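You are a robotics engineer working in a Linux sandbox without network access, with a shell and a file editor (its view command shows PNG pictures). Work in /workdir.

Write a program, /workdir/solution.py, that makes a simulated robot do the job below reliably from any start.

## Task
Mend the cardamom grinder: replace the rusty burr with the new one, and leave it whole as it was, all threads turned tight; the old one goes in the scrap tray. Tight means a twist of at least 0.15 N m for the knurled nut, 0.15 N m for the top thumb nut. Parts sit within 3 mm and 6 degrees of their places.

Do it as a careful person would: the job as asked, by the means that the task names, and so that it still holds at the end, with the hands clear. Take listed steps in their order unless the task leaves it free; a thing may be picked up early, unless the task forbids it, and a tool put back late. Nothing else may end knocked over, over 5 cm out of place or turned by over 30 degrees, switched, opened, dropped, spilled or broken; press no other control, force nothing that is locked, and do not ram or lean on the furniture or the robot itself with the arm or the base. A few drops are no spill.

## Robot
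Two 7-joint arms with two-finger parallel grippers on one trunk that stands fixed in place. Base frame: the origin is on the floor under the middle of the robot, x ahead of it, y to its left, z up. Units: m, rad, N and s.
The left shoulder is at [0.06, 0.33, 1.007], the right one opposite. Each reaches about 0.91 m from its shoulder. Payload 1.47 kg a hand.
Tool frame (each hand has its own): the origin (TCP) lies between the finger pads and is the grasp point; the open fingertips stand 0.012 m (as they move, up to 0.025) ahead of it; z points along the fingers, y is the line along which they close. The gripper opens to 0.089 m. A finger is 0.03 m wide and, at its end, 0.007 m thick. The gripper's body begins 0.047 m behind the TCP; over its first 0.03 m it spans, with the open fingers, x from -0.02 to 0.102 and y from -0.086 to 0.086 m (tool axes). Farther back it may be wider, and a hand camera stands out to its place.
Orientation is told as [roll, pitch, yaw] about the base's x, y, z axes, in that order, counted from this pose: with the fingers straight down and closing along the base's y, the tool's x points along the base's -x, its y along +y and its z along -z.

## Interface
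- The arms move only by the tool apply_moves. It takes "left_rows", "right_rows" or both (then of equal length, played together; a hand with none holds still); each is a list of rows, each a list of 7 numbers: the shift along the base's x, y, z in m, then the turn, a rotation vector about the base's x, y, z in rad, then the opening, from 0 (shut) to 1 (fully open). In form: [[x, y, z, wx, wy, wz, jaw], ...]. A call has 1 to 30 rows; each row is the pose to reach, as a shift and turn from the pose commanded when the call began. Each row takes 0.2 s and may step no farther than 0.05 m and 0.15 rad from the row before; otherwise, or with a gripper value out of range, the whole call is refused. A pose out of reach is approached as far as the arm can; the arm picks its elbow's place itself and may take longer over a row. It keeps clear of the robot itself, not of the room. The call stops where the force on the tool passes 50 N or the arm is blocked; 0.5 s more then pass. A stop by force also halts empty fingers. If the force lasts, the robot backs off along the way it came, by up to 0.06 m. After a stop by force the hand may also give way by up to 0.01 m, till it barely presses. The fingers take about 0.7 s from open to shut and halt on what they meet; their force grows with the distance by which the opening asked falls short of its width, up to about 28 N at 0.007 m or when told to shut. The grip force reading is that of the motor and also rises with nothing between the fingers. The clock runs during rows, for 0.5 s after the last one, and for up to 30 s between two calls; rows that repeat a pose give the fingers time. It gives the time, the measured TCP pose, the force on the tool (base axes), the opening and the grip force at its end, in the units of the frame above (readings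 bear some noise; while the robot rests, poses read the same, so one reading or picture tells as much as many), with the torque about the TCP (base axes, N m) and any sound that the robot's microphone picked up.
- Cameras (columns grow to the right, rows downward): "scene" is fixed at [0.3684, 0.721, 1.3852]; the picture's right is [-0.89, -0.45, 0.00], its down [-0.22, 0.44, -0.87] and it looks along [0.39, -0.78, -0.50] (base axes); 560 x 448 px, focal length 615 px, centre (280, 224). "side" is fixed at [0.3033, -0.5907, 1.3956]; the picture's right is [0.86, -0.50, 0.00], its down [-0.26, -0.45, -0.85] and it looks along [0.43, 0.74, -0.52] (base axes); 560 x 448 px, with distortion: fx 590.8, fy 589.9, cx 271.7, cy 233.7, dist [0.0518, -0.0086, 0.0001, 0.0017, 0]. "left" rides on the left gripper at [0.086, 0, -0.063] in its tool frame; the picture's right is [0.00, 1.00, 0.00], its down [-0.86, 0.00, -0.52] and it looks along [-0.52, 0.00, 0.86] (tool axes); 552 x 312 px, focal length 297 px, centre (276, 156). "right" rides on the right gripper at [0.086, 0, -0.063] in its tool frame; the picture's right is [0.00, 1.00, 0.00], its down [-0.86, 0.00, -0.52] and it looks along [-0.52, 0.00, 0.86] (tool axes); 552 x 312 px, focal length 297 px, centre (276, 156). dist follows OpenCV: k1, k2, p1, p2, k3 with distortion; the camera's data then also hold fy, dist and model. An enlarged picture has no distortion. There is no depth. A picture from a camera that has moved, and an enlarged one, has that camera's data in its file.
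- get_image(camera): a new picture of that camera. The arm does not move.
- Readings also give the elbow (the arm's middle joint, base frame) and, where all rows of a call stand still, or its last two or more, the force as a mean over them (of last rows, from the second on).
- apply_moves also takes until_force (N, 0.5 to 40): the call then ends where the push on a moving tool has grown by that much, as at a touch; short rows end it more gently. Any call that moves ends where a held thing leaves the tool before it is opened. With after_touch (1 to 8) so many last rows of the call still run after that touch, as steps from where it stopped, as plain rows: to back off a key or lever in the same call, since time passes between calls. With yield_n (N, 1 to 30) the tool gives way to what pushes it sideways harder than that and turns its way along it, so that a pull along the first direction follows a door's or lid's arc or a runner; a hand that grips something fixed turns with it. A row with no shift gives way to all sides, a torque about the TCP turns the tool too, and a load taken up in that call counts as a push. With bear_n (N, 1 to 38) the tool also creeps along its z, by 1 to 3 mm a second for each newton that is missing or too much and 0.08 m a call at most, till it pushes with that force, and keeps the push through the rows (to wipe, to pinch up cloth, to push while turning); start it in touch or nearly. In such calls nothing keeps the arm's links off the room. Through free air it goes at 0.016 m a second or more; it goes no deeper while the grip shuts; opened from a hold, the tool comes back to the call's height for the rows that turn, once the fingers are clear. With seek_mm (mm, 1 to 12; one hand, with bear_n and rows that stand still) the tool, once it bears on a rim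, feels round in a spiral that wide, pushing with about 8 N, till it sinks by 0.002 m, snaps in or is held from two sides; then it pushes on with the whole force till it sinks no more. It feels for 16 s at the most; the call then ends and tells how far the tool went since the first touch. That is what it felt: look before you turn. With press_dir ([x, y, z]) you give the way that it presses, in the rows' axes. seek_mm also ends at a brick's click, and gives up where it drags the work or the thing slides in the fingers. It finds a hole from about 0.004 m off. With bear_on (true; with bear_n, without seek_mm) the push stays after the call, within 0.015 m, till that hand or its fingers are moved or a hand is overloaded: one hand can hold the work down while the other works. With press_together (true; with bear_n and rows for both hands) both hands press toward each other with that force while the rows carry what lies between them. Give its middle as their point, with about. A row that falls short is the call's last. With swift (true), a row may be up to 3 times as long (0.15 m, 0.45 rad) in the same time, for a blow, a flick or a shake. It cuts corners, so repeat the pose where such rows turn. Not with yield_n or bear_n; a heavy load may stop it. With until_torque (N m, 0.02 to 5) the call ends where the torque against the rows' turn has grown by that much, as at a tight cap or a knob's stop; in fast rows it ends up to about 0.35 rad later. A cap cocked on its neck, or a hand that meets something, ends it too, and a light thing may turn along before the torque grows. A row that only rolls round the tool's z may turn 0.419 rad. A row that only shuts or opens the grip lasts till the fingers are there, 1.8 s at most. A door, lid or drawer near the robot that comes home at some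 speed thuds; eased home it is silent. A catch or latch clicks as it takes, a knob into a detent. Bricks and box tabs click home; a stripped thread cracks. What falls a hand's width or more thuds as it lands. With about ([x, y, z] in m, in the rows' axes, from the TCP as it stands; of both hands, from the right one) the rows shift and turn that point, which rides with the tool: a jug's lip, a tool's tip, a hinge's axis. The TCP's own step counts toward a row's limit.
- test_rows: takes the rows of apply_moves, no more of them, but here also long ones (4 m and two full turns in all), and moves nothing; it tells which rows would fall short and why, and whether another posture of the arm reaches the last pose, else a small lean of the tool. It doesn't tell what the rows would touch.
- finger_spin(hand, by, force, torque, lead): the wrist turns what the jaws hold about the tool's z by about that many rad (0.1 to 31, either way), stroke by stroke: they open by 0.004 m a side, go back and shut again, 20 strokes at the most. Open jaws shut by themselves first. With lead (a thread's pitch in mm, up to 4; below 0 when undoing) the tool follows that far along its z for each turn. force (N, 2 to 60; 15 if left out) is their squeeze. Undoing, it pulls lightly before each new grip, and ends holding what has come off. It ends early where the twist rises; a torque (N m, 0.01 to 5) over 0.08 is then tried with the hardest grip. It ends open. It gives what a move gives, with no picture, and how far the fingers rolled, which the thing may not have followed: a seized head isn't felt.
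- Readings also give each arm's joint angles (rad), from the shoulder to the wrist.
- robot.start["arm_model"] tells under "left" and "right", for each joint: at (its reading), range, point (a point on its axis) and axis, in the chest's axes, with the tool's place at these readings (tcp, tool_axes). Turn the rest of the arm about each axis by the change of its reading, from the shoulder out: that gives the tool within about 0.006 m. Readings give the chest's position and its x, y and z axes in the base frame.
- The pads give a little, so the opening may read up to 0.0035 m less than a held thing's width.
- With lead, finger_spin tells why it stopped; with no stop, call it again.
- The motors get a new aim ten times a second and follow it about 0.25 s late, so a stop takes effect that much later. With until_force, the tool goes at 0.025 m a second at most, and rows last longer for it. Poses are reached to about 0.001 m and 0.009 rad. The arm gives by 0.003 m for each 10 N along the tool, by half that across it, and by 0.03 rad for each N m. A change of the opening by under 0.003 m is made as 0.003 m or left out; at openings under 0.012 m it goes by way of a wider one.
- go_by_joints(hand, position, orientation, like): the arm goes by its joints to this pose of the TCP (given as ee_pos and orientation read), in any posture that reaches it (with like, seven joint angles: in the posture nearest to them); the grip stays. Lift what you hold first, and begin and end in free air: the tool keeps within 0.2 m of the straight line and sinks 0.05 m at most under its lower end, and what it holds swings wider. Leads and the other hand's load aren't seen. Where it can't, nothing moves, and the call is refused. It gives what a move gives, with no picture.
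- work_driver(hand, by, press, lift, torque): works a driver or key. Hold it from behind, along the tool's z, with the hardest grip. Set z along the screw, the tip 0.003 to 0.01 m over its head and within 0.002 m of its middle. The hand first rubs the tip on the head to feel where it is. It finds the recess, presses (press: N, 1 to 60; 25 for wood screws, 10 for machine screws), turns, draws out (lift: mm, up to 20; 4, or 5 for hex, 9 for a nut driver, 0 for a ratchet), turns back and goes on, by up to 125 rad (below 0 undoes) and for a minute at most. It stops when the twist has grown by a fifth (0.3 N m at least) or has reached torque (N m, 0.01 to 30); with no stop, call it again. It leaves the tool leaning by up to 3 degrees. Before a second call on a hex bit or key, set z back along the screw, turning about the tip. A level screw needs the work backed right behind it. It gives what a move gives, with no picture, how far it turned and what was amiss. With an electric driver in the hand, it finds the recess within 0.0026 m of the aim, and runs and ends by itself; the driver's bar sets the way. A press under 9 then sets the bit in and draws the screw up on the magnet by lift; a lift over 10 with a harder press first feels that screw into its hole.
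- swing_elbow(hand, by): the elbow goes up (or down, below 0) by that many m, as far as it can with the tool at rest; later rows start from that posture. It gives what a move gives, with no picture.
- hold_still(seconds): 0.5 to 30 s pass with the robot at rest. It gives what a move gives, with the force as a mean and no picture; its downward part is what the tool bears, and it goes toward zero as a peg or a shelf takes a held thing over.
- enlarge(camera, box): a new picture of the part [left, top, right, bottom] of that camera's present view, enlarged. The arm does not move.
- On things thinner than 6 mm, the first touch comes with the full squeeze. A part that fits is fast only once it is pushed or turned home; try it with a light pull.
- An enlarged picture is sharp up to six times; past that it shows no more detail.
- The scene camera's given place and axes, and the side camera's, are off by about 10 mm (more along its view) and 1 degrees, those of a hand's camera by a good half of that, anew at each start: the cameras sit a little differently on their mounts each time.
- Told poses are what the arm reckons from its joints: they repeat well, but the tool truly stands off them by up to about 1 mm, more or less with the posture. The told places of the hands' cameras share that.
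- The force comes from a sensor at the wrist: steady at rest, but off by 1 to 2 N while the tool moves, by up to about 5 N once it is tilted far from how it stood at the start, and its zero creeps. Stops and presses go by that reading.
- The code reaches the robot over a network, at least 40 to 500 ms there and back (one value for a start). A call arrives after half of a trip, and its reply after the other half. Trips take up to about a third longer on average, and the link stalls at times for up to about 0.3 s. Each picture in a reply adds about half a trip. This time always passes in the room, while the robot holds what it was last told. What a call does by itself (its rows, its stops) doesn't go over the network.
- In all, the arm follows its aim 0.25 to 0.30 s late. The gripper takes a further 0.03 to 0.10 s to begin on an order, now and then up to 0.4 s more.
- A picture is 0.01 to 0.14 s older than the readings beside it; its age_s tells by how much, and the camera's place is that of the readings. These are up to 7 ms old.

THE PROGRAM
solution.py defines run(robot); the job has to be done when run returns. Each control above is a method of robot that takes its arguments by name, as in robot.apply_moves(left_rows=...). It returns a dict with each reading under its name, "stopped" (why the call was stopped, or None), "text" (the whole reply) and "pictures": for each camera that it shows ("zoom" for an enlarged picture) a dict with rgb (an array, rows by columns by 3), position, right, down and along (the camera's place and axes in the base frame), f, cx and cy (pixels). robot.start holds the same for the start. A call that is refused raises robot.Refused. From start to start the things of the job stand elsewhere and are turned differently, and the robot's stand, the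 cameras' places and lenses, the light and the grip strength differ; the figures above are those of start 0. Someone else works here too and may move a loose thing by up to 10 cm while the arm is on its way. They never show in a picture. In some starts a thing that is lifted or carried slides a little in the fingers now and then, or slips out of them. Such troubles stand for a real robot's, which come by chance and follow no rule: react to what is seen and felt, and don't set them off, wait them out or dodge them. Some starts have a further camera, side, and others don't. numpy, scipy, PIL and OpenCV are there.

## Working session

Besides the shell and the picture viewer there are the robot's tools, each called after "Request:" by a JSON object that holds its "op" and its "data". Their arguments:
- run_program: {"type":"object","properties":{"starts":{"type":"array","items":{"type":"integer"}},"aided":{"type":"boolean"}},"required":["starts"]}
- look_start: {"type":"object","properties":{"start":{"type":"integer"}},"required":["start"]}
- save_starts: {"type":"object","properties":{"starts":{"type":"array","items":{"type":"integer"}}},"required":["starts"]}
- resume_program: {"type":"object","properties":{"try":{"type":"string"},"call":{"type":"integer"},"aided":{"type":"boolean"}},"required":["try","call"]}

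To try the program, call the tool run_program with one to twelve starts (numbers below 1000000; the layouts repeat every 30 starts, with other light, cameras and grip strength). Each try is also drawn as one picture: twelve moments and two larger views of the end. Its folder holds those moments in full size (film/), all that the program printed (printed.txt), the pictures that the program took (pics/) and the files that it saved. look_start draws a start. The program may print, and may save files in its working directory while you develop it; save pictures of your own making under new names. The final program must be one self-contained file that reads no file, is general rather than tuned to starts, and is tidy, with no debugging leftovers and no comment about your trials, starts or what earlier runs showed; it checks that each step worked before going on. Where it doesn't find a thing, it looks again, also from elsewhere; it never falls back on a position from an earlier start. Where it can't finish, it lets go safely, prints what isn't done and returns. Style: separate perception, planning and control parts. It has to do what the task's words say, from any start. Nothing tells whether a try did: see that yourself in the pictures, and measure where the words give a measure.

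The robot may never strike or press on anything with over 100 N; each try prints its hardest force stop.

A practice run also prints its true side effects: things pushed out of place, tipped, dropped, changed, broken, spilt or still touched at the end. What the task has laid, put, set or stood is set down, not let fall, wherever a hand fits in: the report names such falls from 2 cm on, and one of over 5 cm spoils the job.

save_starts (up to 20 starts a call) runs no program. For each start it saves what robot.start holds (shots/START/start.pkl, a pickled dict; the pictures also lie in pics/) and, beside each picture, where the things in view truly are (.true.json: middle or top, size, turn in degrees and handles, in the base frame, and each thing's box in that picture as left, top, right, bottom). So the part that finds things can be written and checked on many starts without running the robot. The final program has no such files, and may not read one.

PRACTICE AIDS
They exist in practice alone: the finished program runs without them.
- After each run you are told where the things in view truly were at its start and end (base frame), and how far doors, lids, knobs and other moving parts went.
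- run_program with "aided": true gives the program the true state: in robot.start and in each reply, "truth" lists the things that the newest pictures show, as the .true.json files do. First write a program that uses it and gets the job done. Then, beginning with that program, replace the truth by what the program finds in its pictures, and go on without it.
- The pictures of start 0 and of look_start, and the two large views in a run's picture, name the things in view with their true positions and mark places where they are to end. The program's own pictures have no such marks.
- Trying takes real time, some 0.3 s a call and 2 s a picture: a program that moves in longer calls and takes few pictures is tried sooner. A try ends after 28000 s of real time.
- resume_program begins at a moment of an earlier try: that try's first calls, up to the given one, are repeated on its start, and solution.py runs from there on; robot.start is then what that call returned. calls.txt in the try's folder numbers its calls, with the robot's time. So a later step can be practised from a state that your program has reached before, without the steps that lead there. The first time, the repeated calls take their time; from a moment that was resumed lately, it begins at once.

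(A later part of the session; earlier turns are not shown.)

```bash
cd /workdir && ls runs | tail -8 && wc -l src/*.py && cat src/10_geometry.py src/20_models.py
```

```text
023_start23
023_start5
024_start5
025_start0
025_start31
025_start33
025_start42
025_start5
  109 src/10_geometry.py
  280 src/20_models.py
  150 src/30_edges.py
  263 src/32_finding.py
  353 src/40_planning.py
  256 src/50_control.py
  563 src/60_job.py
 1974 total
"""Mend the cardamom grinder: take it apart, scrap the rusty burr, build it up round the new one.

The left arm does the work and its hand camera does the seeing. The file has five parts:
geometry and the models of the things, perception, planning, control, and the job itself.
Units are m, rad, N and s, except in the tables of shapes, which are in mm.
"""
from collections import namedtuple
from copy import copy
from functools import lru_cache

import cv2
import numpy as np
from scipy.optimize import least_squares
from scipy.spatial.transform import Rotation

# ======================================================================================
# Geometry
# ======================================================================================

MM = 0.001
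UP = np.array([0.0, 0.0, 1.0])


def wrap(angle):
    return (angle + np.pi) % (2 * np.pi) - np.pi


def level(angle):
    """The level unit vector with this heading."""
    return np.array([np.cos(angle), np.sin(angle), 0.0])


def turn(vector):
    """The rotation matrix of a rotation vector."""
    return Rotation.from_rotvec(vector).as_matrix()


def span(low, high, step):
    """Evenly spaced values from low to high, at most a step apart."""
    return np.linspace(low, high, int(np.ceil((high - low) / step - 1e-9)) + 1)


def lattice(x, y, z):
    return np.stack(np.meshgrid(x, y, z, indexing='ij'), -1).reshape(-1, 3)


def apart(a, b):
    """The level distance between two points."""
    return float(np.hypot(a[0] - b[0], a[1] - b[1]))


class Frame:
    """A place and orientation. Frames chain with *, the outer one first."""

    def __init__(self, p=(0.0, 0.0, 0.0), R=np.eye(3)):
        self.p, self.R = np.array(p, float), np.array(R, float)

    @classmethod
    def upright(cls, p, yaw=0.0):
        return cls(p, turn(UP * yaw))

    def __mul__(self, inner):
        return Frame(self.out(inner.p), self.R @ inner.R)

    def inverse(self):
        return Frame(-self.p @ self.R, self.R.T)

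    def out(self, points):
        return points @ self.R.T + self.p

    def into(self, points):
        return (points - self.p) @ self.R

    def moved(self, shift=(0.0, 0.0, 0.0), spin=(0.0, 0.0, 0.0)):
        """This frame shifted, and turned about its own origin, both in outer axes."""
        return Frame(self.p + shift, turn(spin) @ self.R)

    @property
    def yaw(self):
        return float(np.arctan2(self.R[1, 0], self.R[0, 0]))

    @property
    def tilt(self):
        return float(np.arccos(np.clip(self.R[2, 2], -1, 1)))


class Pose(namedtuple('Pose', 'p heading lean')):
    """A pose of the tool whose jaws close along a level line.

    The camera stands out towards the heading; with a lean the fingers point that way too.
    """

    @property
    def frame(self):
        ahead = level(self.heading)
        x = np.cos(self.lean) * ahead + np.sin(self.lean) * UP
        z = np.sin(self.lean) * ahead - np.cos(self.lean) * UP
        return Frame(self.p, np.column_stack([x, np.cross(z, x), z]))

    def shifted(self, shift):
        return self._replace(p=self.p + shift)

    def at_height(self, z):
        return self.shifted(UP * (z - self.p[2]))

    def towards(self, other, share):
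        return Pose(*(a + (b - a) * share for a, b in zip(self, other)))


# ======================================================================================
# Models of the things
# ======================================================================================

class Lathe:
    """A solid of revolution about an upright axis.

    Its profile is a closed line of (radius, height) corners. The corners listed as rims show
    as circles; the sides that begin at the corners listed as flanks show in outline.
    """
    CELL = 0.25 * MM

    def __init__(self, profile, rims=(), flanks=(), at=(0, 0)):
        self.profile = np.array(profile, float) * MM
        self.rims, self.flanks = rims, flanks
        self.at = np.array([*at, 0.0]) * MM
        self.centred = not self.at.any()
        radius, top = self.profile.max(0)
        self.low = self.at + [-radius, -radius, self.profile[:, 1].min()]
        self.high = self.at + [radius, radius, top]
        section = np.zeros((int(top / self.CELL) + 3, int(1.5 * radius / self.CELL) + 3), np.uint8)
        cv2.fillPoly(section, [np.round(self.profile / self.CELL).astype(np.int32)], 1)
        self.section = cv2.erode(section, np.ones((5, 5), np.uint8))
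        line = [a + (b - a) * share for a, b in zip(self.profile, np.roll(self.profile, -1, 0))
                for share in span(0, 1, 0.008 / np.linalg.norm(b - a))[:-1]]
        self.surface = np.vstack([self.at + circle(r, int(8 + 600 * r), z) for r, z in line])

    def holds(self, points):
        """Which points within the solid's bounds lie in it."""
        r = np.hypot(points[..., 0] - self.at[0], points[..., 1] - self.at[1])
        row, column = (points[..., 2] / self.CELL).astype(int), (r / self.CELL).astype(int)
        return self.section[row, column] > 0

    def edges(self, eye):
        """Points on the edges that an eye there may see, and the edges' directions."""
        for r, z in self.profile[list(self.rims)]:
            out = circle(1.0, int(12 + 1800 * r))
            yield self.at + r * out + z * UP, np.cross(UP, out)
        x, y, height = eye - self.at
        for i in self.flanks:
            (r0, z0), (r1, z1) = self.profile[i:i + 2]
            cosine = (r0 + (r1 - r0) / (z1 - z0) * (height - z0)) / max(np.hypot(x, y), 1e-6)
            for side in (-1, 1) if abs(cosine) < 1 else ():
                out = level(np.arctan2(y, x) + side * np.arccos(cosine))
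                yield straight_edge(self.at + r0 * out + z0 * UP, self.at + r1 * out + z1 * UP)


class Block:
    """A box. The sides of its top that run along the named axes show as edges."""
    centred = False

    def __init__(self, x, y, z, shows=''):
        self.low, self.high = np.array([x, y, z], float).T * MM
        self.shows = shows
        points = lattice(*(span(a, b, 0.01) for a, b in zip(self.low, self.high)))
        self.surface = points[~self.holds(points)]

    def holds(self, points):
        return np.all((points > self.low + 0.4 * MM) & (points < self.high - 0.4 * MM), -1)

    def edges(self, eye):
        (x0, y0, _), (x1, y1, z) = self.low, self.high
        sides = {'x': [((x0, y, z), (x1, y, z)) for y in (y0, y1)],
                 'y': [((x, y0, z), (x, y1, z)) for x in (x0, x1)]}
        for axis in self.shows:
            for a, b in sides[axis]:
                yield straight_edge(np.array(a), np.array(b))


def circle(radius, count, z=0.0):
    angles = np.linspace(0, 2 * np.pi, count, endpoint=False)
    return np.column_stack([radius * np.cos(angles), radius * np.sin(angles), np.full(count, z)])


def straight_edge(a, b):
    length = np.linalg.norm(b - a)
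    count = int(3 + 300 * length)
    shares = (np.arange(count)[:, None] + 0.5) / count
    return a + (b - a) * shares, np.tile((b - a) / length, (count, 1))


def surface_of(solids):
    return np.vstack([solid.surface for solid in solids])


Thing = namedtuple('Thing', 'solids frame')
Handle = namedtuple('Handle', 'x low high width')


class Part:
    """A part of the grinder. Its frame lies at its foot, on the axis of its bore.

    seat: the height of its foot when fitted.  leans: the tool's leans that serve at the shaft.
    handles: the cylinders on it that the jaws can close on; the first one serves at the shaft.
    face: a circle (radius, height) on its top that shows its colour, which is warm or grey.
    tumbles: the turns (rotation vectors in degrees) in which it may lie after a fall.
    period: the turn after which it looks the same, 0 if it is round.
    pitch: its thread's, 0 if it has none.
    """

    def __init__(self, name, solids, seat, handles, face, warm,
                 leans=(0.0,), tumbles=(), period=0.0, pitch=0.0):
        self.name, self.solids, self.warm, self.leans = name, solids, warm, leans
        self.seat, self.pitch, self.period = seat * MM, pitch * MM, period
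        self.handles = [Handle(*handle) for handle in np.array(handles) * MM]
        self.grip, self.width = self.handles[0].low, self.handles[0].width
        self.opening, self.middle = self.width + SLACK, UP * self.handles[0].high / 2
        self.face = circle(face[0] * MM, 8, face[1] * MM)
        self.surface = surface_of(solids)
        self.height = self.surface[:, 2].max()
        self.radius = np.hypot(*self.surface[:, :2].T).max()
        self.tumbles = [self.lying(turn(spin)) for spin in np.radians(tumbles)]

    def at(self, frame):
        return [Thing(self.solids, frame)]

    def lying(self, R):
        """Its frame when it lies, turned thus, on the ground over the origin."""
        return Frame((*-(R @ self.middle)[:2], -(self.surface @ R[2]).min()), R)

    def bearing(self, frame):
        """The heading that the jaws have to suit; any serves for a round part that stands."""
        if abs(frame.R[2, 2]) < 0.9:
            return float(np.arctan2(frame.R[1, 2], frame.R[0, 2]))
        return frame.yaw if self.period else 0.0


BODY = [
    Block((-68, 68), (-68, 68), (0, 12)),
    Block((-59.7, 59.7), (-59.7, 59.7), (12, 67.2), shows='xy'),
    *(Lathe([(0, 68), (3.5, 68), (3.5, 69.1), (0, 69.1)], rims=[2], at=(x, y))
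      for x in (-47.8, 47.8) for y in (-47.8, 47.8)),
    Lathe([(24.8, 68), (30.8, 68), (30.8, 76.6), (24.8, 76.6)], rims=[2, 3]),
    Lathe([(0, 68), (4.1, 68), (4, 142), (2.75, 143), (3.1, 164), (2, 166), (0, 166)],
          rims=[5], flanks=[1, 3])]
PLATE_HALF, PLATE_TOP, SHAFT_TOP = 0.060, 0.068, 0.166
THREAD_TURNS = 6
TIGHT, FIRM = 0.15, 0.54
SLACK = 0.013

BURR = [Lathe([(4.3, 0), (14, 0), (8.6, 21), (9, 31.6), (4.3, 31.6)], rims=[3, 4], flanks=[2])]
RUSTY_BURR, NEW_BURR = (
    Part(name, BURR, seat=68, handles=[(0, 20.3, 31.6, 18), (0, 0, 9, 27.5)], face=(6.6, 31.6),
         warm=warm, leans=(0.66,), tumbles=[(99, 0, 0), (180, 0, 0)])
    for name, warm in (('rusty burr', True), ('new burr', False)))
RING = Part(
    'grinding ring',
    [Lathe([(16, 0), (22.7, 0), (22.5, 21), (21.9, 22), (16.2, 22)], rims=[1, 3, 4], flanks=[1])],
    seat=68, handles=[(0, 10.8, 22, 45.5)], face=(19, 22), warm=False, leans=(0.66,),
    tumbles=[(90, 0, 0)])
HOPPER = Part(
    'hopper',
    [Lathe([(24, 0), (27, 0), (27, 12), (42.9, 39), (42.9, 50), (39.8, 50), (39.8, 41), (24, 14)],
           rims=[4, 5]),
     Lathe([(4.5, 38), (9.9, 38), (10, 57.8), (4.5, 57.8)], rims=[2, 3], flanks=[1]),
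     Block((-37, 37), (-1.9, 1.9), (38, 45.7), shows='x')],
    seat=76, handles=[(0, 40, 57.8, 20), (0, 47, 57.8, 20)], face=(41.3, 50), warm=True,
    leans=(0.0, 0.15, 0.3), period=np.pi)
KNURLED_NUT = Part(
    'knurled nut',
    [Lathe([(4.3, 0), (17.1, 0), (17, 9.8), (4.3, 9.8)], rims=[1, 2, 3], flanks=[1])],
    seat=134, handles=[(0, 1.5, 9.8, 33)], face=(11, 9.8), warm=False, tumbles=[(90, 0, 0)],
    pitch=1.25)
CRANK = Part(
    'crank',
    [Lathe([(3.25, 0), (11, 0), (11, 11.8), (3.25, 11.8)], rims=[2, 3]),
     Block((10, 69), (-5.6, 5.6), (0, 3.3), shows='x'),
     Lathe([(0, 3), (4, 3), (4, 8), (8.8, 11), (8.8, 27), (6, 30), (0, 30)],
           flanks=[3], at=(63, 0))],
    seat=144, handles=[(0, 1.8, 11.8, 22), (0, 4.5, 11.8, 22), (63, 11, 27, 17.6)],
    face=(7, 11.8), warm=False, tumbles=[(90, 0, 0), (-90, 0, 0)], period=2 * np.pi)
THUMB_NUT = Part(
    'thumb nut',
    [Lathe([(0, 0), (12.1, 0), (12, 15), (5, 21), (0, 21)], rims=[1, 2, 3], flanks=[1])],
    seat=156, handles=[(0, 1.8, 15, 24)], face=(4, 21), warm=True, tumbles=[(90, 0, 0)],
    pitch=1.0)
ABOVE_BURR = [RING, HOPPER, KNURLED_NUT, CRANK, THUMB_NUT]
DRAG = {CRANK: 0.14}  # the turn that a part makes along with its nut as that is tightened

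TRAY = [Block((-55, 55), (-45, 45), (0, 4)),
        *(Block((-55, 55), y, (0, 22)) for y in ((-45, -41), (41, 45))),
        *(Block(x, (-45, 45), (0, 22)) for x in ((-55, -51), (51, 55)))]
TRAY_INSIDE, TRAY_FLOOR = np.array([0.051, 0.041]), 0.004
MAT_THICKNESS = 0.012
SOMETHING = [Lathe([(0, 0), (45, 0), (45, 45), (0, 45)])]

HAND = [Block((-20, 20), (-65, 65), (-77, -46)),
        Block((-38, 38), (-58, 58), (-150, -77)),
        Block((-64, -38), (-25, 25), (-120, -73)),
        Block((66, 106), (-25, 25), (-85, -45)),
        Block((38, 75), (-12, 12), (-125, -73)),
        Block((-45, 45), (-45, 45), (-280, -150)),
        Block((-110, -45), (-80, 80), (-280, -215))]
CAMERA_IN_TOOL = Frame((0.0862, 0.0, -0.0631),
                       [[0.0, -0.856, -0.517], [1.0, 0.0, 0.0], [0.0, -0.517, 0.856]])
SHOULDER = np.array([0.06, 0.33, 1.007])
FULL_OPENING = 0.089
FINGER_HALF = 0.015


def azimuth(point):
    """The heading from the shoulder to the point; the wrist is mid-range at this heading."""
    return float(np.arctan2(point[1] - SHOULDER[1], point[0] - SHOULDER[0]))


def finger_reach(opening):
    """How far the fingertips stand ahead of the TCP; they swing on an arc."""
    return np.sqrt(0.055 ** 2 - (0.0355 - (FULL_OPENING - opening) / 2) ** 2) - 0.030


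@lru_cache(maxsize=64)
def finger_solids(opening):
    """The two fingers in the tool frame."""
    tip, pad = finger_reach(opening) / MM, opening / 2 / MM
    steps = [(15, 8, (tip - 20, tip)), (15, 22, (tip - 45, tip - 20)),
             (18, max(40, 60 - pad), (-50, tip - 45))]
    return [Block((-half, half), sorted((side * pad, side * (pad + thick))), z)
            for half, thick, z in steps for side in (-1, 1)]


def within(frame, half_sizes, points):
    """Which points lie over the rectangle round this frame."""
    return np.all(np.abs(frame.into(points)[..., :2]) < half_sizes, -1)


class Scene:
    """What is known of where the things are.

    stack holds frames within the body's, loose holds frames within the base's. At a surprise the
    ground looked wrong; a decoy looked like a part from afar, but not from close by.
    """

    def __init__(self):
        self.mat = self.mat_halves = self.tray = self.body = None
        self.stack = {part: Frame(UP * part.seat) for part in (RUSTY_BURR, *ABOVE_BURR)}
        self.loose = {}
        self.surprises = []
        self.decoys = []

    def place_of(self, part):
        return self.body * self.stack[part] if part in self.stack else self.loose[part]

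    def forget(self, part):
        self.stack.pop(part, None)
        self.loose.pop(part, None)

    def grinder(self, body, without=()):
        """The body, put at this frame, and the parts on its shaft."""
        return [Thing(BODY, body)] + [Thing(part.solids, body * frame)
                                      for part, frame in self.stack.items() if part not in without]

    def strewn(self, without=()):
        """The things that are not on the grinder's shaft."""
        tray = [Thing(TRAY, self.tray)] if self.tray else []
        return tray + [Thing(part.solids, frame)
                       for part, frame in self.loose.items() if part not in without]

    def obstacles(self, without=()):
        """The things, and room for something unknown wherever the ground looked wrong."""
        return self.things(without) + [Thing(SOMETHING, Frame(place)) for place in self.surprises]

    def things(self, without=()):
        return self.grinder(self.body, without) + self.strewn(without)

    def on_mat(self, points, margin=0.0):
        return within(self.mat, self.mat_halves - margin, points)

    def in_tray(self, points, margin=0.0):
        return within(self.tray, TRAY_INSIDE - margin, points)

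    def grounded(self, points):
        """These points, put on whatever level surface lies there."""
        height = np.where(self.on_mat(points), 0.0, -MAT_THICKNESS)
        if self.tray:
            height[self.in_tray(points)] = TRAY_FLOOR
        if self.body:
            height[within(self.body, PLATE_HALF, points)] = PLATE_TOP
        return np.column_stack([points[:, :2], self.mat.p[2] + height])
```

```bash
cd /workdir && cat src/30_edges.py src/32_finding.py
```

```text
# ======================================================================================
# Perception
# ======================================================================================

class View:
    """A picture of the hand camera; mount is the camera's true frame within its told one.

    in_the_way lists the things that ride with the camera: the fingers and what they hold.
    """

    def __init__(self, picture, mount, gains=1.0):
        axes = np.column_stack([picture['right'], picture['down'], picture['along']])
        self.told = Frame(picture['position'], axes)
        self.camera = self.told * mount
        self.f, self.centre = picture['f'], np.array([picture['cx'], picture['cy']]) - 0.5
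        self.rgb = cv2.GaussianBlur(np.float32(picture['rgb'] * gains), (0, 0), 0.8)
        self.size = np.array(self.rgb.shape[1::-1])
        self.gx = cv2.Sobel(self.rgb, -1, 1, 0) / 8
        self.gy = cv2.Sobel(self.rgb, -1, 0, 1) / 8
        xx, yy = (self.gx ** 2).sum(2), (self.gy ** 2).sum(2)
        self.grain = 0.2 + float(np.sqrt(np.percentile(xx + yy, 35)))
        doubled = np.dstack([xx - yy, 2 * (self.gx * self.gy).sum(2)])
        doubled /= (xx + yy + (3 * self.grain) ** 2)[..., None]
        self.edge_field = cv2.GaussianBlur(doubled, (0, 0), 1.0)
        self.tool = self.told * CAMERA_IN_TOOL.inverse()
        self.in_the_way = []

    def project(self, points):
        local = self.camera.into(points)
        return self.centre + self.f * local[..., :2] / np.maximum(local[..., 2:], 1e-3)

    def on_plane(self, pixels, z):
        """Where the rays through these pixels meet the level plane at height z."""
        flat = (np.asarray(pixels, float) - self.centre) / self.f
        rays = np.concatenate([flat, np.ones_like(flat[..., :1])], -1) @ self.camera.R.T
        return self.camera.p + rays * ((z - self.camera.p[2]) / rays[..., 2:])

    def shows(self, pixels):
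        return np.all((pixels > 2) & (pixels < self.size - 3), -1)

    def pixel_size(self, point):
        """The length that one pixel covers at this point."""
        return self.camera.into(point)[2] / self.f

    def normals(self, points, tangents):
        """The directions across these edges in the picture."""
        along = self.project(points + 1e-4 * tangents) - self.project(points)
        along /= np.linalg.norm(along, axis=1, keepdims=True) + 1e-12
        return np.column_stack([along[:, 1], -along[:, 0]])


def sample(image, pixels):
    """The image's values at a two-dimensional array of pixels; zero outside it."""
    return cv2.remap(image, pixels.astype(np.float32), None, cv2.INTER_LINEAR)


def hidden(points, eye, things):
    """Which points have one of the things between them and the eye."""
    covered = np.zeros(len(points), bool)
    for thing in things:
        start = thing.frame.into(points)
        ray = thing.frame.into(eye) - start + 1e-9
        for solid in thing.solids:
            a, b = (solid.low - start) / ray, (solid.high - start) / ray
            enter = np.maximum(np.minimum(a, b).max(1), 0.008)
            leave = np.minimum(np.maximum(a, b).min(1), 1.0)
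            crossing = np.flatnonzero((leave > enter) & ~covered)
            shares = np.linspace(enter[crossing], leave[crossing], 40).T[..., None]
            covered[crossing] = solid.holds(
                start[crossing, None] + shares * ray[crossing, None]).any(1)
    return covered


def visible_edges(view, things, others=()):
    """Points and directions of the things' edges that neither they nor the others hide."""
    eye = view.camera.p
    edges = [(thing.frame.out(points), tangents @ thing.frame.R.T)
             for thing in things for solid in thing.solids
             for points, tangents in solid.edges(thing.frame.into(eye))]
    points, tangents = (np.vstack(column) for column in zip(*edges))
    seen = ~hidden(points, eye, [*things, *others, *view.in_the_way])
    return points[seen], tangents[seen]


def edge_scores(view, points, tangents, shifts):
    """How well the picture bears out the edges at each shift, from -1 to 1."""
    if len(points) == 0:
        return np.zeros(len(shifts))
    nx, ny = view.normals(points, tangents).T
    wanted = np.column_stack([nx * nx - ny * ny, 2 * nx * ny]).astype(np.float32)
    scores = [(sample(view.edge_field, view.project(some[:, None] + points)) * wanted).sum((1, 2))
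              for some in np.array_split(shifts, 1 + len(shifts) // 2000)]
    return np.concatenate(scores) / len(points)


def nearest_edges(view, points, tangents, reach):
    """For each edge point the way across it, how many pixels that way the picture has an edge
    that runs alike, and whether it has one within reach."""
    normals = view.normals(points, tangents)
    steps = np.arange(-np.ceil(reach) - 1, np.ceil(reach) + 1.1, 0.5)
    pixels = view.project(points)[:, None] + steps[:, None] * normals[:, None]
    gx, gy = sample(view.gx, pixels), sample(view.gy, pixels)
    nx, ny = normals.T[..., None, None]
    across = np.linalg.norm(gx * nx + gy * ny, axis=2)
    along = np.linalg.norm(gy * nx - gx * ny, axis=2)
    before, here, after = across[:, :-2], across[:, 1:-1], across[:, 2:]
    peak = (here >= before) & (here > after) & (here > 2 * view.grain) & (here > 1.8 * along[:, 1:-1])
    merit = peak * np.sqrt(here) * np.exp(-(steps[1:-1] / reach) ** 2)
    rows, best = np.arange(len(points)), merit.argmax(1)
    before, here, after = before[rows, best], here[rows, best], after[rows, best]
    offsets = steps[best + 1] + 0.25 * (after - before) / np.maximum(2 * here - before - after, 1e-6)
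    return normals, offsets, peak[rows, best] & (np.abs(offsets) < reach)


Fit = namedtuple('Fit', 'frame support count')


def refine(view, build, frame, spread, others=()):
    """Fit the things that build(frame) gives to the picture's edges.

    spread tells how far the frame may be off, along and about the base's axes. The fit's
    support is the share of the edges in sight that the picture bears out, count their number.
    """
    stiffness = np.diag(1 / np.maximum(spread, 1e-6) ** 2)
    change = np.zeros(6)
    fitted = frame
    for reaches in ((5.0, 4.0, 3.0), (2.5, 2.0, 2.0)):
        points, tangents = visible_edges(view, build(fitted), others)
        inside = view.shows(view.project(points))
        own_points, own_tangents = fitted.into(points[inside]), tangents[inside] @ fitted.R
        if inside.sum() < 8:
            return Fit(frame, 0.0, 0)
        for reach in reaches:
            points = fitted.out(own_points)
            normals, offsets, found = nearest_edges(view, points, own_tangents @ fitted.R.T, reach)
            local = view.camera.into(points)
            pull = np.column_stack([normals, -(normals * local[:, :2]).sum(1) / local[:, 2]])
            pull = pull * view.f / local[:, 2:] @ view.camera.R.T
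            slope = np.hstack([pull, np.cross(points - fitted.p, pull)])
            step = np.zeros(6)
            for scale in (0.6 * reach, 0.4 * reach, 0.3 * reach):
                weighted = slope.T * (0.5 * found / (1 + ((offsets - slope @ step) / scale) ** 2))
                step = np.linalg.solve(weighted @ slope + stiffness,
                                       weighted @ offsets - stiffness @ change)
            change += step
            fitted = frame.moved(change[:3], change[3:])
    agree = found & (np.abs(offsets - slope @ step) < 1.3)
    return Fit(fitted, float(agree.mean()), len(agree))


def borne_out(fit, support=0.55):
    return fit is not None and fit.count >= 20 and fit.support >= support


def evidence(fit):
    return (fit.support - 0.5) * np.sqrt(fit.count) if fit and fit.count else -np.inf


MAT_COLOUR = np.array([74.0, 95.0, 121.0])


def white_balance(rgb):
    """The gains that give the mat, the large bluish thing in a picture, its own colour."""
    bluish = rgb[rgb[..., 2] > np.maximum(1.05 * rgb[..., :2].max(-1), 30)]
    return MAT_COLOUR / np.median(bluish, 0) if bluish.size > 0.08 * rgb.size else None


def warmth(rgb):
    """Red against blue: above zero for brass and rust, about zero for steel, below for the mat."""
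    return (rgb[..., 0] - rgb[..., 2]) / (rgb[..., 0] + rgb[..., 2] + 10)


def is_blue(rgb):
    return (warmth(rgb) < -0.12) & (rgb[..., 2] > 1.08 * rgb[..., 1])


def is_red(rgb):
    red, green, blue = np.moveaxis(rgb, -1, 0)
    return (red > 1.4 * np.maximum(green, blue) + 8) & (green < 1.2 * blue + 0.1 * red)


def colour_suits(view, part, faces):
    """For each row of points on the part, whether enough of them have its colour."""
    pixels = view.project(faces)
    rgb = sample(view.rgb, pixels)
    tint = warmth(rgb)
    right = tint > 0.16 if part.warm else np.abs(tint) < 0.16
    green = rgb[..., 1] > 1.15 * np.maximum(rgb[..., 0], rgb[..., 2]) + 5
    return (right & ~green & view.shows(pixels)).mean(-1) >= 0.35


def patch(view, colour, z):
    """The rectangle round the largest patch of a colour: its frame and half sizes, long first."""
    mask = cv2.morphologyEx(colour(view.rgb).astype(np.uint8), cv2.MORPH_OPEN, np.ones((5, 5)))
    outlines = cv2.findContours(mask, cv2.RETR_EXTERNAL, cv2.CHAIN_APPROX_SIMPLE)[0]
    if not outlines:
        return None, np.zeros(2)
    outline = view.on_plane(max(outlines, key=cv2.contourArea)[:, 0], z)
    centre, sizes, degrees = cv2.minAreaRect(outline[:, :2].astype(np.float32))
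    yaw = np.radians(degrees + 90 * (sizes[1] > sizes[0]))
    return Frame.upright((*centre, z), yaw), np.sort(sizes)[::-1] / 2


def find_mat(view, z):
    frame, halves = patch(view, is_blue, z)
    return (frame, halves) if halves.min() > 0.1 else None


def find_tray(view, z):
    rim = TRAY[1].high[2]
    frame, halves = patch(view, is_red, z + rim)
    return frame.moved(-UP * rim) if np.abs(halves - TRAY[0].high[:2]).max() < 0.008 else None


def best_yaw(view, things, frame, limit=np.pi):
    """The frame, turned about the upright to where the things' off-axis edges fit best."""
    edges = [(thing.frame.out(points) - frame.p, tangents @ thing.frame.R.T)
             for thing in things for solid in thing.solids if not solid.centred
             for points, tangents in solid.edges(thing.frame.into(view.camera.p))]
    if not edges:
        return frame
    arms, tangents = (np.vstack(column) for column in zip(*edges))

    def score(angle):
        back = turn(UP * angle).T
        return edge_scores(view, arms @ back + frame.p, tangents @ back, np.zeros((1, 3)))[0]

    return frame.moved(spin=UP * max(span(-limit, limit, 0.02), key=score))


def track(view, build, frame, radius, spread, others=(), rises=(0.0,), yaw_limit=0.0):
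    """Find things within a radius of where they are expected, at one of the given rises."""
    points, tangents = visible_edges(view, build(frame), others)
    few = slice(None, None, 1 + len(points) // 200)
    across = span(-radius, radius, 2 * view.pixel_size(frame.p + UP * 0.02))
    shifts = lattice(across, across, rises)
    frame = frame.moved(shifts[edge_scores(view, points[few], tangents[few], shifts).argmax()])
    if yaw_limit:
        frame = best_yaw(view, build(frame), frame, yaw_limit)
    return refine(view, build, frame, spread, others)


STANDING = np.array([0.002, 0.002, 0.0004, 0.002, 0.002, 0.03])
LYING = np.array([0.002, 0.002, 0.0006, 0.02, 0.02, 0.12])
LOOSELY = np.array([0.002, 0.002, 0.002, 0.04, 0.04, 0.03])
HELD = np.array([0.0002, 0.0002, 0.002, 0.01, 0.01, 0.03])


def sweep(view, build, rests, places, count):
    """The most promising frames: one of the rests (frames at the origin) at one of the places."""
    cells = np.unique(np.floor(places[:, :2] / 0.16), axis=0, return_inverse=True)[1].ravel()
    best, choice = np.full(len(places), -1.0), np.zeros(len(places), int)
    for cell in np.unique(cells):
        members = np.flatnonzero(cells == cell)
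        middle = places[members].mean(0)
        for index, rest in enumerate(rests):
            points, tangents = visible_edges(view, build(rest.moved(middle)))
            few = slice(None, None, 1 + len(points) // 120)
            scores = edge_scores(view, points[few], tangents[few], places[members] - middle)
            choice[members[scores > best[members]]] = index
            best[members] = np.maximum(best[members], scores)
    for _ in range(min(count, len(places))):
        top = best.argmax()
        yield rests[choice[top]].moved(places[top])
        best[np.linalg.norm(places - places[top], axis=1) < 0.008] = -1


def places_in_view(view, scene, centre, radius):
    """A fine grid of places on the level surfaces round a centre, as far as the view shows."""
    across = span(-radius, radius, 2 * view.pixel_size(centre))
    places = scene.grounded(centre + lattice(across, across, [0.0]))
    return places[scene.on_mat(places, -0.15) & view.shows(view.project(places))]


def find_grinder(view, scene):
    """Search the whole mat for the grinder."""
    places = places_in_view(view, scene, scene.mat.p, scene.mat_halves[0])
    places = places[scene.on_mat(places, 0.02)] * [1, 1, 0] + UP * scene.mat.p[2]
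    fits = []
    for frame in sweep(view, scene.grinder, [Frame()], places, 5):
        frame = best_yaw(view, scene.grinder(frame), frame)
        fits.append(track(view, scene.grinder, frame, 0.006, STANDING * [1, 1, 20, 1, 1, 1],
                          rises=span(-0.04, 0.04, 0.01), yaw_limit=0.1))
    return max(fits, key=lambda fit: fit.support, default=None)


def track_grinder(view, scene, radius=0.008):
    start = Frame.upright((*scene.body.p[:2], scene.mat.p[2]), scene.body.yaw)
    return track(view, scene.grinder, start, radius, STANDING, scene.strewn())


def track_on_shaft(view, scene, part, lowest, highest, yaw, yaw_limit):
    """Fit a part on the shaft, its foot between these heights over the grinder's."""
    frame = Frame.upright(scene.body.p + UP * lowest, yaw)
    return track(view, part.at, frame, 0.0015, LOOSELY, scene.things(without=[part]),
                 span(0, highest - lowest, 0.0007), yaw_limit)


def in_colour(view, part, fit):
    """The fit, without its support if what shows of the part's face hasn't its colour."""
    face = fit.frame.out(part.face)
    face = face[view.shows(view.project(face)) & ~hidden(face, view.camera.p, view.in_the_way)]
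    suits = len(face) < 3 or colour_suits(view, part, face[None])[0]
    return fit if suits else fit._replace(support=0.0)


def track_loose(view, scene, part, radius):
    """Fit a part near the place where it was last known to lie."""
    frame = scene.loose[part]
    return in_colour(view, part, track(view, part.at, frame, radius, LYING, scene.things([part]),
                                       yaw_limit=0.3 * (frame.tilt < 0.3)))


def track_held(view, load):
    """Fit a held part, which may have slid and tipped between the pads. They hide its flanks."""
    fingers = [Thing(finger_solids(load.width - 0.004), view.tool)]
    rises = span(-0.012, 0.002, MM / 2)
    fits = [track(view, load.part.at, view.tool * load.in_hand, 0.0, HELD, fingers, rises)]
    pads = Frame(UP * (finger_reach(load.width) - 0.005))
    for tip in () if borne_out(fits[0], 0.7) else (0.0, 0.15, -0.15, 0.3, -0.3, 0.5, -0.5):
        frame = view.tool * pads.moved(spin=(0, tip, 0)) * pads.inverse() * load.in_hand
        fits.append(track(view, load.part.at, frame, 0.005, LOOSELY, fingers, rises[::2]))
    return max(fits, key=evidence)


def find_loose(view, scene, part, centre, radius):
    """Search round a centre for a part that stands there, or else for one that has tumbled."""
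    others = scene.things(without=[part])
    places = places_in_view(view, scene, centre, radius)
    taken = [frame.out(other.middle) for other, frame in scene.loose.items() if other is not part]
    for place in taken + scene.decoys:
        places = places[np.linalg.norm((places - place)[:, :2], axis=1) > 0.012]
    tumbled = [Frame.upright(np.zeros(3), yaw) * lie
               for lie in part.tumbles for yaw in np.arange(0, 6.2, np.pi / 10)]
    standing = Frame.upright(np.zeros(3), azimuth(centre))
    fits = []
    for rests, face, spread in (([standing], part.face, STANDING),
                                (tumbled, circle(0.003, 4, part.width / 2), LYING)):
        if rests and len(places) and not any(borne_out(fit, 0.85) for fit in fits):
            batches = np.array_split(places, 1 + len(places) // 20000)
            suits = np.concatenate([colour_suits(view, part, some[:, None] + face) for some in batches])
            for frame in sweep(view, part.at, rests, places[suits], 8):
                if frame.tilt < 0.3:
                    frame = best_yaw(view, part.at(frame), frame)
                fits.append(refine(view, part.at, frame, spread, others))
    return max(fits, key=evidence, default=None)


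def ground_flaws(view, colour, points, things):
    """How many of those points of the ground that are in plain sight haven't this colour."""
    pixels = view.project(points)
    near = [hidden(points + shift, view.camera.p, [*things, *view.in_the_way])
            for shift in circle(0.006, 6)]
    seen = view.shows(pixels) & ~np.any(near, 0)
    return np.count_nonzero(~colour(sample(view.rgb, pixels[None])[0][seen]))


def calibrate(sightings, build):
    """The camera's mount and the grinder's frame, from views of it and its fit in each."""
    matches = []
    for view, frame in sightings:
        points, tangents = visible_edges(view, build(frame))
        normals, offsets, found = nearest_edges(view, points, tangents, 2.0)
        pixels = view.project(points) + offsets[:, None] * normals
        matches.append((view, frame.into(points[found]), pixels[found], normals[found]))
    first = Frame.upright(sightings[0][1].p, sightings[0][1].yaw)

    def unpack(values):
        return Frame(values[:3], turn(values[3:6])), first.moved(values[6:9], UP * values[9])

    def misses(values):
        mount, body = unpack(values)
        across = []
        for view, points, pixels, normals in matches:
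            view.camera = view.told * mount
            across.append(((view.project(body.out(points)) - pixels) * normals).sum(1))
        return np.concatenate(across)

    rough = least_squares(misses, np.zeros(10), x_scale=MM)
    fine = least_squares(misses, rough.x, x_scale=MM, loss='soft_l1', f_scale=0.7)
    return (*unpack(fine.x), float(np.median(np.abs(fine.fun))))


class Camera:
    """The left hand's camera."""
    OVERVIEW = [[(left, top, left + 207, top + 117) for left in (69, 276)] for top in (0, 117)]

    def __init__(self, robot):
        self.robot = robot
        self.mount, self.gains = Frame(), None
        self.whole = View(robot.start['pictures']['left'], self.mount)

    def enlarged(self, box):
        return self.robot.enlarge(camera='left', box=[int(v) for v in box])['pictures']['zoom']

    def close_up(self, tool, point, radius):
        """A view that shows at least this radius round the point, if the camera can."""
        lens = self.whole
        lens.camera = tool * CAMERA_IN_TOOL * self.mount
        half_height = np.clip(radius / lens.pixel_size(point), 30, lens.size[1] / 2)
        half = np.floor(lens.size * half_height / lens.size[1])
        middle = np.clip(np.round(lens.project(point)), half, lens.size - half)
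        return View(self.enlarged([*(middle - half), *(middle + half)]), self.mount, self.gains)

    def overview(self):
        """A sharp view of what lies beyond the fingers, put together from four enlargements."""
        tiles = [[self.enlarged(box) for box in row] for row in self.OVERVIEW]
        rgb = np.vstack([np.hstack([tile['rgb'] for tile in row]) for row in tiles])
        if self.gains is None:
            self.gains = white_balance(rgb)
        return View({**tiles[0][0], 'rgb': rgb}, self.mount, 1.0 if self.gains is None else self.gains)
```

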